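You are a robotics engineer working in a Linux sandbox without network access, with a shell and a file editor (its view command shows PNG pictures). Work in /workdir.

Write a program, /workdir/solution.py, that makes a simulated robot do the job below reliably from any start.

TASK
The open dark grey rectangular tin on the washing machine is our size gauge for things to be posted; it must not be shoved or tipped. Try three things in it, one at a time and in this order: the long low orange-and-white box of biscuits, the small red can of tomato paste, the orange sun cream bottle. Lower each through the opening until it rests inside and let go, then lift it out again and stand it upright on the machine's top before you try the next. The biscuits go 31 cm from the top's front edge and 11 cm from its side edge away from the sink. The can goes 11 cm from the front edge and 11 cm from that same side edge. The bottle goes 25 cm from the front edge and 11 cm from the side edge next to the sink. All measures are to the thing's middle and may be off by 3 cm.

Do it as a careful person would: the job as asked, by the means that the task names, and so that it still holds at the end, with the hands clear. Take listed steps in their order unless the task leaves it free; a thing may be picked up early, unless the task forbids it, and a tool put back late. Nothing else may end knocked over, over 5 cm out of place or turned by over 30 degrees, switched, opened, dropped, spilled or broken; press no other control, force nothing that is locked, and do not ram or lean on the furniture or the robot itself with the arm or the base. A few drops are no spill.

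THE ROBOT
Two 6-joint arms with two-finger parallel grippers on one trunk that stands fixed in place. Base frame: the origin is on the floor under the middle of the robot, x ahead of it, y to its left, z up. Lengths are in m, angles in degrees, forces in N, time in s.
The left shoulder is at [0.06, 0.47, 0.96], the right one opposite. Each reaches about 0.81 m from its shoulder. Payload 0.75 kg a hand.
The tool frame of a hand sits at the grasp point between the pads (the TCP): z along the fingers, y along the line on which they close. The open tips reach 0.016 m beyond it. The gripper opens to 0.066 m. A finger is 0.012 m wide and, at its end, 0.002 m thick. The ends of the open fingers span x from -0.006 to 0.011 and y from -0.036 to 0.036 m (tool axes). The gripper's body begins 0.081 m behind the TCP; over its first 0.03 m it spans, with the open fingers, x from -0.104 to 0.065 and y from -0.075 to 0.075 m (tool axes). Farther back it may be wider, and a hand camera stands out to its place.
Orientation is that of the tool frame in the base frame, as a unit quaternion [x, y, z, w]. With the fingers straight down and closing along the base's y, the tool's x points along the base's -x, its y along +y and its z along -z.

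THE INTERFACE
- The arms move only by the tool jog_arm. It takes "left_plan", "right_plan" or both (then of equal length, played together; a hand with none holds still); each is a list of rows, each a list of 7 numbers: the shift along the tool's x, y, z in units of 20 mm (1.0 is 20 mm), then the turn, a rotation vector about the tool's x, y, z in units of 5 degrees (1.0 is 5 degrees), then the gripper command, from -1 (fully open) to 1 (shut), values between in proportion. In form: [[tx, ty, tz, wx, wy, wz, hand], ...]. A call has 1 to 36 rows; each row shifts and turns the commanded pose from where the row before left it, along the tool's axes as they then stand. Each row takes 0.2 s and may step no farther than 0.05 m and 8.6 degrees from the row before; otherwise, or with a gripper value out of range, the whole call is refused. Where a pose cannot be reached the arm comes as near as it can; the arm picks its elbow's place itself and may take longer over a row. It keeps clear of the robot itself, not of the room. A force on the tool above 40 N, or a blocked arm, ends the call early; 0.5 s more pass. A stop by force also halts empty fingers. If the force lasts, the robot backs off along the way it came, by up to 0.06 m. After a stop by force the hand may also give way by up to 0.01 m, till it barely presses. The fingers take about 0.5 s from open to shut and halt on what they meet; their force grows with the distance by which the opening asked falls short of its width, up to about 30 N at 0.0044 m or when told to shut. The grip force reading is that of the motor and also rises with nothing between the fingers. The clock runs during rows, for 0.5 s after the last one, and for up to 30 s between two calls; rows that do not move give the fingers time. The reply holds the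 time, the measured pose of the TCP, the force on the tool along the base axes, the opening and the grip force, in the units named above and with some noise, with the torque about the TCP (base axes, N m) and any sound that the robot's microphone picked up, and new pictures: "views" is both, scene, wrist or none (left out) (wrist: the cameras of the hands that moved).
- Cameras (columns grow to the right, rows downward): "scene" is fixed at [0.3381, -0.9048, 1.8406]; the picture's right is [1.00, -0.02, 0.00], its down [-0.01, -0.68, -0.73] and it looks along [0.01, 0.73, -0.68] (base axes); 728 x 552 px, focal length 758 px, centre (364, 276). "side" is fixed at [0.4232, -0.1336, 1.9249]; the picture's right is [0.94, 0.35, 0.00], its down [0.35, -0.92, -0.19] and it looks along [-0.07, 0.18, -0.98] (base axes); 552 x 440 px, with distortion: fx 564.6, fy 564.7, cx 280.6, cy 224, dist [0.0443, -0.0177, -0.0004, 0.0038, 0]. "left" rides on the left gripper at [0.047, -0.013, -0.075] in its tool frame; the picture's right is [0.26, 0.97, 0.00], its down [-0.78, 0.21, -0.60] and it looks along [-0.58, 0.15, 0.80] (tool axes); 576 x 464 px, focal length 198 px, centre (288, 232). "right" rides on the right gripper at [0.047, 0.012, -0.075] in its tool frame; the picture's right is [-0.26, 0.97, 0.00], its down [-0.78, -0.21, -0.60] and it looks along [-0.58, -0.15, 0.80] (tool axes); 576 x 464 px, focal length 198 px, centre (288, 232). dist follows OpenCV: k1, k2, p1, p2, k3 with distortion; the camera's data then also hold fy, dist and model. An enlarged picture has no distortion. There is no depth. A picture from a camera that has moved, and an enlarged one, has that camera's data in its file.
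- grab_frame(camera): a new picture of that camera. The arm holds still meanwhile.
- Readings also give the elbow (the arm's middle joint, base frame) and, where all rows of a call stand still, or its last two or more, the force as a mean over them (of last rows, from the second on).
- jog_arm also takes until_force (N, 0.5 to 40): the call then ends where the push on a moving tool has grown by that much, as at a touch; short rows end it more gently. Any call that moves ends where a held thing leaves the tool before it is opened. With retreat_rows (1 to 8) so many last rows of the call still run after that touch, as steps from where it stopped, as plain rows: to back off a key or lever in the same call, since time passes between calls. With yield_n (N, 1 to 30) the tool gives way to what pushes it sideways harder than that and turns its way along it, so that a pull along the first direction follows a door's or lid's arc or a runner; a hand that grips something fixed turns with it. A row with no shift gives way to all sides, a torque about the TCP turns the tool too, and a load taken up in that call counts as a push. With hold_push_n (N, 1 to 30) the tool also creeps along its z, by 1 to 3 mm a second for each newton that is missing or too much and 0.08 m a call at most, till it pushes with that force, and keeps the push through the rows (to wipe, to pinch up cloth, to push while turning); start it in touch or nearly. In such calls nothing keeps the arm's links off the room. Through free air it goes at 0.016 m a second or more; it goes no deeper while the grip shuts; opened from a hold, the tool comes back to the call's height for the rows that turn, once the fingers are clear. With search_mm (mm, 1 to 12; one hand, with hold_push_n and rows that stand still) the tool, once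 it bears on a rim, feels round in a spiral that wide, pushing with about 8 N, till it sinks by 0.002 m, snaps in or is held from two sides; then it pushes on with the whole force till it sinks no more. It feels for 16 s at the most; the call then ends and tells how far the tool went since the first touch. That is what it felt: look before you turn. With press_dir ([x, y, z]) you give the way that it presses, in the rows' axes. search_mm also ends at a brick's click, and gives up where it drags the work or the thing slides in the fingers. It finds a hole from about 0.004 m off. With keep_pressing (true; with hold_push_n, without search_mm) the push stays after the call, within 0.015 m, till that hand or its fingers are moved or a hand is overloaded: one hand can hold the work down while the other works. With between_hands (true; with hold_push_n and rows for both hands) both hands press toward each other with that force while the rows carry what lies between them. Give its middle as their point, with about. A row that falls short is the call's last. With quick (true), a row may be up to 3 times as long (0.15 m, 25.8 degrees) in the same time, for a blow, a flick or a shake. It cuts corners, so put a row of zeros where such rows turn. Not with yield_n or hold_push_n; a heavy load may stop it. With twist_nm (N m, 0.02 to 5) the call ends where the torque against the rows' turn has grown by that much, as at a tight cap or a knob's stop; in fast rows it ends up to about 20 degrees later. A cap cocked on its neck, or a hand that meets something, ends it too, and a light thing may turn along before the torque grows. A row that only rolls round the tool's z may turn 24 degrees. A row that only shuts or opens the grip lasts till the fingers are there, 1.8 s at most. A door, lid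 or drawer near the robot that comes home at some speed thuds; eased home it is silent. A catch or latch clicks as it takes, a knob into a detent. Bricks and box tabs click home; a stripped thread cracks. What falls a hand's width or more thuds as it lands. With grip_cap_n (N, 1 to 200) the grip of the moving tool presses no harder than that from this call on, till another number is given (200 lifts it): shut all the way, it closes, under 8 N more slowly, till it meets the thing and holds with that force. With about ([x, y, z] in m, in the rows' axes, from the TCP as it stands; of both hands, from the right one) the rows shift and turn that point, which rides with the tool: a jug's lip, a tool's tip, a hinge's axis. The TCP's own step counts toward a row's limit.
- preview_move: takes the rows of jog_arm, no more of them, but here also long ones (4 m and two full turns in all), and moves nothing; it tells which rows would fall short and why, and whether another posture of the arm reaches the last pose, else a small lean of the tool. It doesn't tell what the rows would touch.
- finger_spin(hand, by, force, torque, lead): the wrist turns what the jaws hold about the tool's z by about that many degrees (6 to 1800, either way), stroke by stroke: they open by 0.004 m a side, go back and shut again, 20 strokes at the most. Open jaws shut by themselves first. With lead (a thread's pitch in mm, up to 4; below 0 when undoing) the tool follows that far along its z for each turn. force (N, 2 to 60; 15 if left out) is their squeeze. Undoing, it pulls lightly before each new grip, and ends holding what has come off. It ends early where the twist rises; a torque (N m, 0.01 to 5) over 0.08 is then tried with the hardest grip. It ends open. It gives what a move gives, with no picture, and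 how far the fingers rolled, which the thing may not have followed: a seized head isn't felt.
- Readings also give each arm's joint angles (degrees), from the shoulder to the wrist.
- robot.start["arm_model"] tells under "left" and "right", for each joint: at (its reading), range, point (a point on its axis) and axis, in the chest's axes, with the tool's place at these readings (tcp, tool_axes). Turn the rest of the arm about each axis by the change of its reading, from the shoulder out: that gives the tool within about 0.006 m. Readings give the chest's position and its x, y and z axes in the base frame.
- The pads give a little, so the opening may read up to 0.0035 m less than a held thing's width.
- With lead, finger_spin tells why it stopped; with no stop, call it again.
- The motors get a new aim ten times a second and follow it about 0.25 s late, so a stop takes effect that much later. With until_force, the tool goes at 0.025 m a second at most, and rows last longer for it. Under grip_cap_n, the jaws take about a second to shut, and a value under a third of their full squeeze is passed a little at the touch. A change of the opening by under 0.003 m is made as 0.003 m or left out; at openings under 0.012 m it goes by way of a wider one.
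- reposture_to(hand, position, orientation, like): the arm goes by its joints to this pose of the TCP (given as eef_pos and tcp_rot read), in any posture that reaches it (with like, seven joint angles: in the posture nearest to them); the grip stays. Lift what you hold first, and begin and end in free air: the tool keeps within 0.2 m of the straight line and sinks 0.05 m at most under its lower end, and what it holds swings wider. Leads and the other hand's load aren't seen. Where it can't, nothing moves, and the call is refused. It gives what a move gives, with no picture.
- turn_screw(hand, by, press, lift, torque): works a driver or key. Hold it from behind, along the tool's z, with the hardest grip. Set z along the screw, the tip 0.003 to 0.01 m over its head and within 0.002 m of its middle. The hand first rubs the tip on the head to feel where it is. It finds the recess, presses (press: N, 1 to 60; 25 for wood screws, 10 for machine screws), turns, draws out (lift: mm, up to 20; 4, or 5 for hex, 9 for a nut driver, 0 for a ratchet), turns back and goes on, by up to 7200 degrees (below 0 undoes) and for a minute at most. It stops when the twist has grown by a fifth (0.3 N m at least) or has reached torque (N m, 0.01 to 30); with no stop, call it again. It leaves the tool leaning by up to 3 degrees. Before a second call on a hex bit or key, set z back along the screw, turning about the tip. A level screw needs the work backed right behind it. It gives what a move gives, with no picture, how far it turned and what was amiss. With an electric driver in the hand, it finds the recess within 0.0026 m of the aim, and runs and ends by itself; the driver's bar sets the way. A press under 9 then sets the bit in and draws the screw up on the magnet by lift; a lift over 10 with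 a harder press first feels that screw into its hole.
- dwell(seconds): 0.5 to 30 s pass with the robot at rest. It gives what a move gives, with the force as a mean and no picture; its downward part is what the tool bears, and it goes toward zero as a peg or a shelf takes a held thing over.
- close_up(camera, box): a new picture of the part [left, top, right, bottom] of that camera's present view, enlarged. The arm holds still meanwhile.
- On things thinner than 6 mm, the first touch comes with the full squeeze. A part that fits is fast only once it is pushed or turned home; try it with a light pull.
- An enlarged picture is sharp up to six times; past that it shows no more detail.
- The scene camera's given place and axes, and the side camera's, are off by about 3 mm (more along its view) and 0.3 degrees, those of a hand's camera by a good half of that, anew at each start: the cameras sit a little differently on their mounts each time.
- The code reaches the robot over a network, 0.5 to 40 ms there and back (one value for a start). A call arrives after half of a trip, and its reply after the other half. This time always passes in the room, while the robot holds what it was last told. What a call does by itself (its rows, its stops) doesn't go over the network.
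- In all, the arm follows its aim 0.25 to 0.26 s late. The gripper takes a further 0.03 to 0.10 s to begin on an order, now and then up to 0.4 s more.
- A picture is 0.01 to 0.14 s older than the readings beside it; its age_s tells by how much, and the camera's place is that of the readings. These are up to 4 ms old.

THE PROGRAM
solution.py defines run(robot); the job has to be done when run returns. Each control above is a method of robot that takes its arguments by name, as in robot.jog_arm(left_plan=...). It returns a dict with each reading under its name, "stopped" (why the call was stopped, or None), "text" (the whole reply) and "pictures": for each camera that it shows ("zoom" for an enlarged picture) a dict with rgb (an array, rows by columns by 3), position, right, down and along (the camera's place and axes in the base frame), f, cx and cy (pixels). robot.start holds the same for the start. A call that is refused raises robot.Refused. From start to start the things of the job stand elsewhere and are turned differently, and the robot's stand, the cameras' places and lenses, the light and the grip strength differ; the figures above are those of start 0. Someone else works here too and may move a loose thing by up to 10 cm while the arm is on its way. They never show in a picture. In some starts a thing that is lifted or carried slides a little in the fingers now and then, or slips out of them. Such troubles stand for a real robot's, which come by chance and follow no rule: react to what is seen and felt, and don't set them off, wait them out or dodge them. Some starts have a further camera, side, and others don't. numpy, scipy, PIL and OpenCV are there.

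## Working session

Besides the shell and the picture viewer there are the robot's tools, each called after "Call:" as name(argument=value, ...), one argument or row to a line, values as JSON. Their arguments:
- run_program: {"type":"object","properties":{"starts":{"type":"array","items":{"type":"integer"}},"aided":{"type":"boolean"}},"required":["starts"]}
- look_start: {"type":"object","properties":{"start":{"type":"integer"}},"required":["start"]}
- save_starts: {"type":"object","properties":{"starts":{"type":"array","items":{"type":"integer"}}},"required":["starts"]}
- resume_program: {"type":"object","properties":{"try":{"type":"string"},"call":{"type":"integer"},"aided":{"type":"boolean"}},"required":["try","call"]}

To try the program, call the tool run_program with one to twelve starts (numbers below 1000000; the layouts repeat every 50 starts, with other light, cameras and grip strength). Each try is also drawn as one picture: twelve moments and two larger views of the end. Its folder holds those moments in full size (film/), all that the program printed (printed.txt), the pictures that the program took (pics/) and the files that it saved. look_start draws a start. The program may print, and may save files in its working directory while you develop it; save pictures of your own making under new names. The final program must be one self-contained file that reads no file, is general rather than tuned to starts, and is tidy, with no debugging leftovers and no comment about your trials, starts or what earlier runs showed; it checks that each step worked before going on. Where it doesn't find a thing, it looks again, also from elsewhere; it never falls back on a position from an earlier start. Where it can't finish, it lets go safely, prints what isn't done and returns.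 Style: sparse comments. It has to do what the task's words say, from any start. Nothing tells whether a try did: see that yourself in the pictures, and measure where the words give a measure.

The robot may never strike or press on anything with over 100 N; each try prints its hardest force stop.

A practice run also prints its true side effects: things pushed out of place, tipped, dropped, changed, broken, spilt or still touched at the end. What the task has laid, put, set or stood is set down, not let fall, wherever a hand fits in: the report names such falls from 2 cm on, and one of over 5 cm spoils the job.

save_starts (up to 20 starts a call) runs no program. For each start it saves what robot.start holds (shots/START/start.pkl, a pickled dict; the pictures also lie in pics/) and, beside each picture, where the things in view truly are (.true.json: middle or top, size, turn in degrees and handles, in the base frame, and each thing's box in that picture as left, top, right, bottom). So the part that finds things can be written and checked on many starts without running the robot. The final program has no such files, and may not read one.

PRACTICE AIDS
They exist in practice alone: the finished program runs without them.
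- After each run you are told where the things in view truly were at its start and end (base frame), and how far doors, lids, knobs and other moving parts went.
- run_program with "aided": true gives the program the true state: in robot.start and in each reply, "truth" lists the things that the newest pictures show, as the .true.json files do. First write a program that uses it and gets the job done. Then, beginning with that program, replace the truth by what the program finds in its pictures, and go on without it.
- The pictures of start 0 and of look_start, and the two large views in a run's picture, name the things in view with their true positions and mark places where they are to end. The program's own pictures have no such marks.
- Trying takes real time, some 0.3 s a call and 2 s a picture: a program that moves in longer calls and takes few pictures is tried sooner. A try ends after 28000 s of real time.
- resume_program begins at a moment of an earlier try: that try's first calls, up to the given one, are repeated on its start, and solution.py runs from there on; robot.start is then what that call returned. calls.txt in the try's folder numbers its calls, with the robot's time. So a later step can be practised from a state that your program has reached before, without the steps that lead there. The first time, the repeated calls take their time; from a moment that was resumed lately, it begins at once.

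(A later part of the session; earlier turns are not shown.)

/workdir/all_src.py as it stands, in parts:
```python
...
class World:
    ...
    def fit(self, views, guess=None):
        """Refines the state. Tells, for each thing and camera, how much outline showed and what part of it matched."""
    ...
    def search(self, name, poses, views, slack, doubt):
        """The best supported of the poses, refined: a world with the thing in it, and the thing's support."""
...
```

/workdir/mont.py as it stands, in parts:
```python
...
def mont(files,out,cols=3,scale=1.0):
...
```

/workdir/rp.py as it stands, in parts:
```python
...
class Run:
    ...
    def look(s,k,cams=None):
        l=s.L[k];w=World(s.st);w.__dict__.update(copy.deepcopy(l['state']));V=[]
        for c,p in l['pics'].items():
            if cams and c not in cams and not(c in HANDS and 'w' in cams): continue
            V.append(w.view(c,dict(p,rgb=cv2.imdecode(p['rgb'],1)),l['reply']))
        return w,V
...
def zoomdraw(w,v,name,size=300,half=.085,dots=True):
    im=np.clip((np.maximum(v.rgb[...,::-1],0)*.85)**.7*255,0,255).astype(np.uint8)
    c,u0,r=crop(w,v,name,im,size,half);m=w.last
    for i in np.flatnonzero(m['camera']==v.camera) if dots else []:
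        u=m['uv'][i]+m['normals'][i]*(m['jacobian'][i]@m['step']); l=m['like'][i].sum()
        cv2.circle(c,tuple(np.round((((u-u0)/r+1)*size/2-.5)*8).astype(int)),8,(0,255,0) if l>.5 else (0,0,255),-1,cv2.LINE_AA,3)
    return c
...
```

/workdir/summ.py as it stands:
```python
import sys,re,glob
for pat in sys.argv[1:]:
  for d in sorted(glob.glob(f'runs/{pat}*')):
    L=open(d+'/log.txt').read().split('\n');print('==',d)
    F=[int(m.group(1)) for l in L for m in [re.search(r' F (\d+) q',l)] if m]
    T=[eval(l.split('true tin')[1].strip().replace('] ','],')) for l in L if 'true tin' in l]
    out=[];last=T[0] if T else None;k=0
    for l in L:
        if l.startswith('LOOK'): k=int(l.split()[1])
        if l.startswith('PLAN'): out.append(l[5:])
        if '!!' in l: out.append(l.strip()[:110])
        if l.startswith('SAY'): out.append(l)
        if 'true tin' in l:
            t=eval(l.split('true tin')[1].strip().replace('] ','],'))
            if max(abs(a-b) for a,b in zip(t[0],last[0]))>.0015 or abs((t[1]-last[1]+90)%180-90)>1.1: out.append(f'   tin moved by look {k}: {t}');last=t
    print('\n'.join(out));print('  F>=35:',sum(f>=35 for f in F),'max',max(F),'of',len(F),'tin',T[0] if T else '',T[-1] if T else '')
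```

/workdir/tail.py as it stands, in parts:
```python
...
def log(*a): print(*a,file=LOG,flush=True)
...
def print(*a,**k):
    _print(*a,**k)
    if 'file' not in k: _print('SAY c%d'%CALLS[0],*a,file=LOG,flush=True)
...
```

View /workdir/runs/012_start15/film.png

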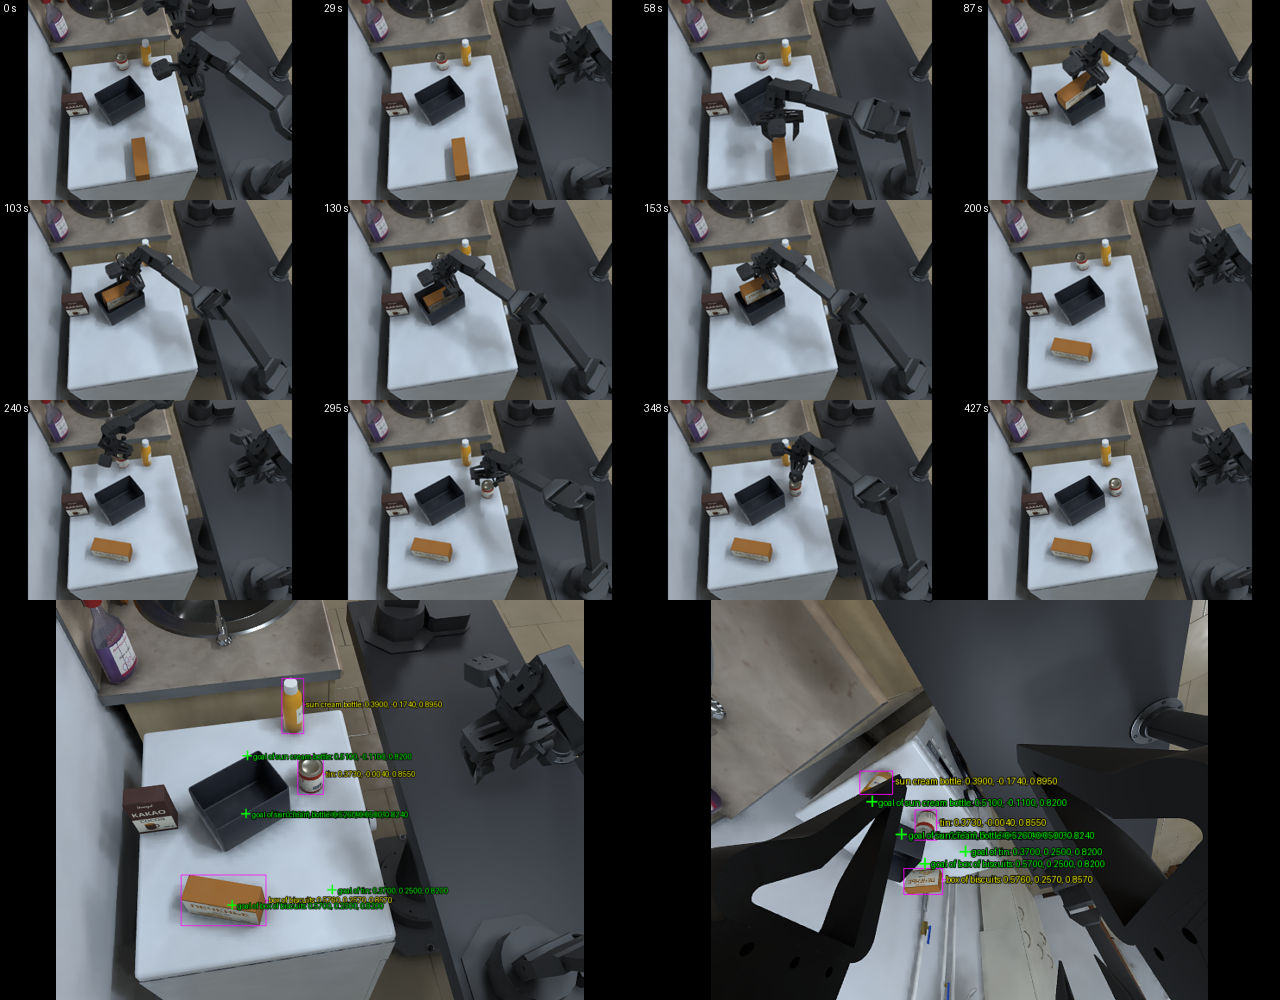

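```bash
cd /workdir; ls runs/012_start0 runs/011* runs/009*; head -c 900 runs/012_start0/calls.txt; python3 summ.py 012_start19 012_start0 012_start25 | cut -c1-130
```

```text
runs/009_start0:
calls.txt
exp4.pkl
film
film.png
pics
printed.txt
solution.py

runs/009_start15:
calls.txt
exp4.pkl
film
film.png
pics
printed.txt
solution.py

runs/009_start7:
calls.txt
exp4.pkl
film
film.png
pics
printed.txt
solution.py

runs/011_start15:
calls.txt
film
film.png
log.txt
pics
printed.txt
solution.py

runs/012_start0:
calls.txt
film
film.png
log.txt
looks.pkl
pics
printed.txt
solution.py
1 4.4 s jog_arm
2 8.7 s jog_arm
3 9.8 s dwell
4 9.8 s grab_frame
5 9.8 s grab_frame
6 22.9 s jog_arm
7 24.0 s dwell
8 24.0 s close_up
9 24.1 s close_up
10 24.1 s grab_frame
11 28.4 s jog_arm
12 36.3 s jog_arm
13 37.4 s jog_arm
14 38.4 s dwell
15 38.5 s close_up
16 38.5 s close_up
17 38.5 s grab_frame
18 48.3 s jog_arm
19 49.2 s jog_arm
20 50.3 s jog_arm
21 55.7 s jog_arm
22 56.7 s dwell
23 56.8 s close_up
24 56.8 s close_up
25 56.9 s grab_frame
26 57.8 s jog_arm
27 58.6 s jog_arm
28 59.3 s jog_arm
29 60.1 s jog_arm
30 60.9 s jog_arm
31 61.6 s jog_arm
32 62.6 s dwell
33 62.7 s close_up
34 62.7 s close_up
35 62.8 s grab_frame
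36 63.7 s jog_arm
37 64.5 s jog_arm
38 65.2 s jog_arm
39 65.9 s jog_arm
40 66.7 s jog_arm
41 67.7 s dwell
42 67.7 s close_up
43 67.8 s close_up
44 67.8 s grab_frame
45 68.8 s jog_arm
46 69.5 s jog_arm
47 70.2 s jog_arm
48 71.0 s jog_arm
49 73.9 s jog_arm
50 74.8 s jog== runs/012_start19
c16 t37 biscuits halfway left cost 2.2 roll 1 pitch 12 depth 21
c88 t102 biscuits tin right cost 20.0 roll -1 pitch 27 depth 8
!! call 175 stopped in row 1 (right hand): the force on the tool passed its limit at 40 N (the readings are fr
c182 t186 biscuits halfway right cost 21.5 roll -2 pitch 27 depth 9
!! call 223 stopped in row 2 (right hand): the force on the tool passed its limit at 40 N (the readings are fr
!! call 231 stopped in row 18 (right hand): the force on the tool passed its limit at 40 N (the readings are f
c267 t252 biscuits goal left cost 0.6 roll 0 pitch 9 depth 22
c344 t320 can tin right cost 23.0 roll -2 pitch 23 depth 12
!! call 430 stopped in row 1 (right hand): the force on the tool passed its limit at 40 N (the readings are fr
   tin moved by look 47: ([0.553, -0.018, 0.87], -170.0)
c435 t405 can halfway right cost 25.0 roll -3 pitch 23 depth 10
!! call 437 stopped in row 4 (right hand): the force on the tool passed its limit at 40 N (the readings are fr
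c516 t469 can goal left cost 0.5 roll 0 pitch 2 depth 23
c587 t526 bottle tin right cost 4.0 roll -0 pitch 32 depth 52
c681 t603 bottle goal right cost 3.9 roll -1 pitch 33 depth 51
!! call 727 stopped in row 21 (right hand): the force on the tool passed its limit at 40 N (the readings are f
!! call 728 stopped in row 6 (right hand): the force on the tool passed its limit at 40 N (the readings are fr
SAY c769 Done: ['biscuits', 'can', 'bottle']
  F>=35: 17 max 39 of 423 tin ([0.552, -0.016, 0.87], -170.0) ([0.553, -0.018, 0.87], -169.0)
== runs/012_start0
c17 t38 biscuits tin left cost 9.5 roll 1 pitch -0 depth 12
c109 t115 biscuits goal left cost 9.5 roll 1 pitch -0 depth 12
c195 t180 can tin right cost 8.3 roll -2 pitch 13 depth 17
c290 t270 can goal left cost 1.4 roll -0 pitch 2 depth 20
c376 t343 bottle tin right cost 3.1 roll -0 pitch 22 depth 50
c465 t415 bottle goal right cost 2.9 roll 0 pitch 21 depth 50
SAY c554 Done: ['biscuits', 'can', 'bottle']
  F>=35: 4 max 36 of 304 tin ([0.355, 0.076, 0.87], 178.0) ([0.355, 0.076, 0.87], 178.0)
== runs/012_start25
c17 t42 biscuits halfway left cost 4.5 roll -0 pitch 16 depth 22
c93 t116 biscuits tin right cost 15.9 roll 3 pitch 18 depth 11
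c182 t197 biscuits halfway right cost 19.8 roll 3 pitch 19 depth 14
c250 t246 biscuits goal left cost 1.9 roll 0 pitch 15 depth 22
SAY c268 Setback with the biscuits: things stand otherwise than planned for
c268 t275 biscuits goal left cost 0.6 roll -0 pitch 5 depth 22
c334 t325 can halfway right cost 2.0 roll -0 pitch 17 depth 22
c408 t396 can tin left cost 5.5 roll 2 pitch 14 depth 17
c496 t468 can goal left cost 5.3 roll 1 pitch 13 depth 18
c575 t528 bottle tin left cost 4.3 roll 0 pitch 35 depth 53
c668 t609 bottle goal right cost 3.7 roll -0 pitch 31 depth 51
SAY c759 Done: ['biscuits', 'can', 'bottle']
  F>=35: 5 max 37 of 399 tin ([0.502, 0.02, 0.87], 27.0) ([0.502, 0.02, 0.87], 27.0)
```

```bash
cd /workdir; cat > t11.py <<'E'
import re,sys,glob,numpy as np
np.set_printoptions(precision=2,suppress=True,linewidth=200)
def load(d):
    R=[];stops={'l':0,'r':0};pend=False
    for l in open(glob.glob('runs/'+d+'*')[0]+'/log.txt'):
        if '!!' in l and 'stopped' in l: pend=True
        m=re.match(r'\s+c(\d+) t\S+ (\w) n(\d+) tcp \[(.*?)\] lag \[(.*?)\] str (\S+) w (\S+) gf (\S+) F (\S+) q (\S+) (\S+) tau (\S+) (\S+)',l)
        if m:
            h=m.group(2);p=np.array(m.group(4).split(),float)/1e3;lag=np.array(m.group(5).split(),float)
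            if pend or not lag.any(): stops[h]+=1;pend=False
            r1=np.hypot(p[0]-.06,p[1]-(.47 if h=='l' else -.47));rise=np.radians(79.2-float(m.group(10)));r2=r1-.306*np.cos(rise)
            R.append((int(m.group(1)),h=='l',stops[h],lag[2],r1,r2,float(m.group(12)),float(m.group(13)),float(m.group(8))>5))
    return np.array(R,float)
def X(R): return np.c_[R[:,4]*R[:,6],R[:,5]*R[:,7],R[:,4]**2,R[:,5]**2,R[:,4],np.ones(len(R))]
A=np.r_[load('012_start0'),load('012_start25')];A=A[A[:,2]==0]
c=np.linalg.lstsq(X(A),A[:,3],rcond=None)[0];print(len(A),c,(A[:,3]-X(A)@c).std())
for d in sys.argv[1:]:
    R=load(d);e=R[:,3]-X(R)@c;print(d)
    for h in(1,0):
        for s in np.unique(R[:,2]):
            k=(R[:,1]==h)&(R[:,2]==s)
            if k.any(): print('  ','rl'[h],int(s),'from c%d'%R[k,0][0],k.sum(),'%.1f +- %.1f'%(e[k].mean(),e[k].std()))
E
python3 t11.py 012_start0 012_start25 012_start15 012_start19
```

```text
703 [ -6.05   2.69 -45.82  25.96  19.09  -2.91] 2.379582890805397
012_start0
   l 0 from c1 152 -0.4 +- 2.2
   r 0 from c2 152 0.1 +- 2.3
012_start25
   l 0 from c1 228 0.7 +- 2.4
   r 0 from c2 171 -0.5 +- 2.3
012_start15
   l 0 from c1 50 -0.5 +- 1.9
   l 1 from c107 23 8.9 +- 2.1
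   l 2 from c142 6 7.1 +- 2.4
   l 3 from c156 45 -1.9 +- 2.6
   l 4 from c316 56 10.5 +- 2.1
   r 0 from c2 31 -0.1 +- 2.2
   r 1 from c243 20 2.5 +- 2.2
012_start19
   l 0 from c1 125 -3.1 +- 4.3
   r 0 from c2 50 0.7 +- 1.8
   r 1 from c175 27 4.7 +- 2.0
   r 2 from c222 1 60.5 +- 0.0
   r 3 from c223 4 8.8 +- 1.1
   r 4 from c231 68 4.2 +- 2.7
   r 5 from c430 3 3.6 +- 2.4
   r 6 from c437 121 -2.0 +- 2.9
   r 7 from c727 1 -1.6 +- 0.0
   r 8 from c728 23 -0.5 +- 2.7
```

```bash
cd /workdir; cat > t12.py <<'E'
import re,sys,glob
for pat in sys.argv[1:]:
  for d in sorted(glob.glob(f'runs/{pat}*')):
    print('==',d);cur=None
    for l in open(d+'/log.txt'):
        if l.startswith('PLAN'):
            if cur: print(cur)
            p=l.split();cur='%-8s %-7s d%-2s p%-3s:'%(p[3],p[4],p[-1],p[-3])
        m=re.search(r'G\[al (\S+) lev (\S+) roll (\S+) pitch (\S+)\]',l)
        if m: cur+=' %s/%.0f'%(m.group(2),float(m.group(4)))
        if l.startswith('SAY') and cur: cur+=' <'+l.split(': ')[-1].strip()[:22]+'>'
    print(cur)
E
python3 t12.py 012_start19 012_start25 012_start0; python3 t12.py 012_start15 | head -6
cat >> t11.py <<'E'
for f in ([0,1],[0,1,2],[0,1,5],[0,1,4],[0,1,2,5]):
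    c=np.linalg.lstsq(X(A)[:,f],A[:,3],rcond=None)[0];print(f,c,(A[:,3]-X(A)[:,f]@c).std())
E
python3 t11.py
```

```text
== runs/012_start19
biscuits halfway d21 p12 : 14/11 14/11 14/10 14/10
biscuits tin     d8  p27 : 31/26 31/27 32/26 32/26 31/26 31/27
biscuits halfway d9  p27 : 27/27 27/27 27/27 27/27 27/28
biscuits goal    d22 p9  : 15/8 15/8 15/8 15/7
can      tin     d12 p23 : 24/24 24/23 24/23 24/24 24/23 24/25
can      halfway d10 p23 : 25/23 26/24 27/24 26/24 26/24
can      goal    d23 p2  : 12/1 12/1 13/1 14/0
bottle   tin     d52 p32 : 24/34 23/32 23/32 23/32 23/32 23/33
bottle   goal    d51 p33 : 27/32 27/32 27/32 28/34 28/35 <['biscuits', 'can', 'b>
== runs/012_start25
biscuits halfway d22 p16 : 15/15 15/16 15/16 14/16
biscuits tin     d11 p18 : 23/18 24/18 23/18 24/18 24/18 24/17
biscuits halfway d14 p19 : 20/18 20/18 21/18 21/18 21/18
biscuits goal    d22 p15 : <things stand otherwise>
biscuits goal    d22 p5  : 16/5 22/5 23/5 23/4
can      halfway d22 p17 : 12/17 12/17 11/17 11/18
can      tin     d17 p14 : 17/14 19/14 19/13 18/13 18/14 18/14
can      goal    d18 p13 : 13/13 13/14 14/14 14/14 14/15
bottle   tin     d53 p35 : 22/36 22/37 22/37 22/37 22/37 22/38
bottle   goal    d51 p31 : 18/28 18/28 18/28 18/28 18/30 <['biscuits', 'can', 'b>
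== runs/012_start0
biscuits tin     d12 p-0 : 25/-2 26/-1 26/-0 26/-0 26/-1 25/-1
biscuits goal    d12 p-0 : 24/-1 25/-1 26/-1 26/-1 26/-4
can      tin     d17 p13 : 15/13 15/14 16/14 15/12 15/13 14/13
can      goal    d20 p2  : 16/1 16/1 16/2 15/2 16/4
bottle   tin     d50 p22 : 25/22 26/22 27/22 27/22 27/22 27/24
bottle   goal    d50 p21 : 9/21 9/21 8/21 9/21 8/21 <['biscuits', 'can', 'b>
== runs/012_start15
biscuits tin     d9  p26 : 29/26 29/26 29/26 29/26 29/26 29/27
biscuits goal    d16 p17 : 21/17 21/17 23/18 23/17 23/17
can      halfway d21 p-10: 12/-11 12/-11 12/-11 13/-11
can      tin     d20 p11 : 15/11 <the can slipped out of>
can      tin     d17 p13 : <the left hand met some>
703 [ -6.05   2.69 -45.82  25.96  19.09  -2.91] 2.379582890805397
[0, 1] [-6.14  2.08] 3.2034216528501944
[0, 1, 2] [ -6.02   2.99 -12.5 ] 2.537715841097593
[0, 1, 5] [-6.04  3.13 -3.53] 3.134760292943967
[0, 1, 4] [-6.03  3.08 -6.96] 2.7555916461650654
[0, 1, 2, 5] [ -6.03   2.78 -20.56   2.7 ] 2.4130364971960763
```

```bash
cd /workdir; export OMP_NUM_THREADS=1 OPENBLAS_NUM_THREADS=1; cat > t13.py <<'E'
from rp import *
ims=[]
for d,ks in (('012_start15',(30,31,33,35)),('012_start0',(24,25,))):
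    R=Run(d)
    for k in ks:
        w,V=R.look(k);w.fit(V)
        for v in (V[0],V[-1]): ims.append(zoomdraw(w,v,'can',half=.055,dots=False))
mont(ims,'v/a.png',4)
E
python3 t13.py
```

```text
(no output)
```

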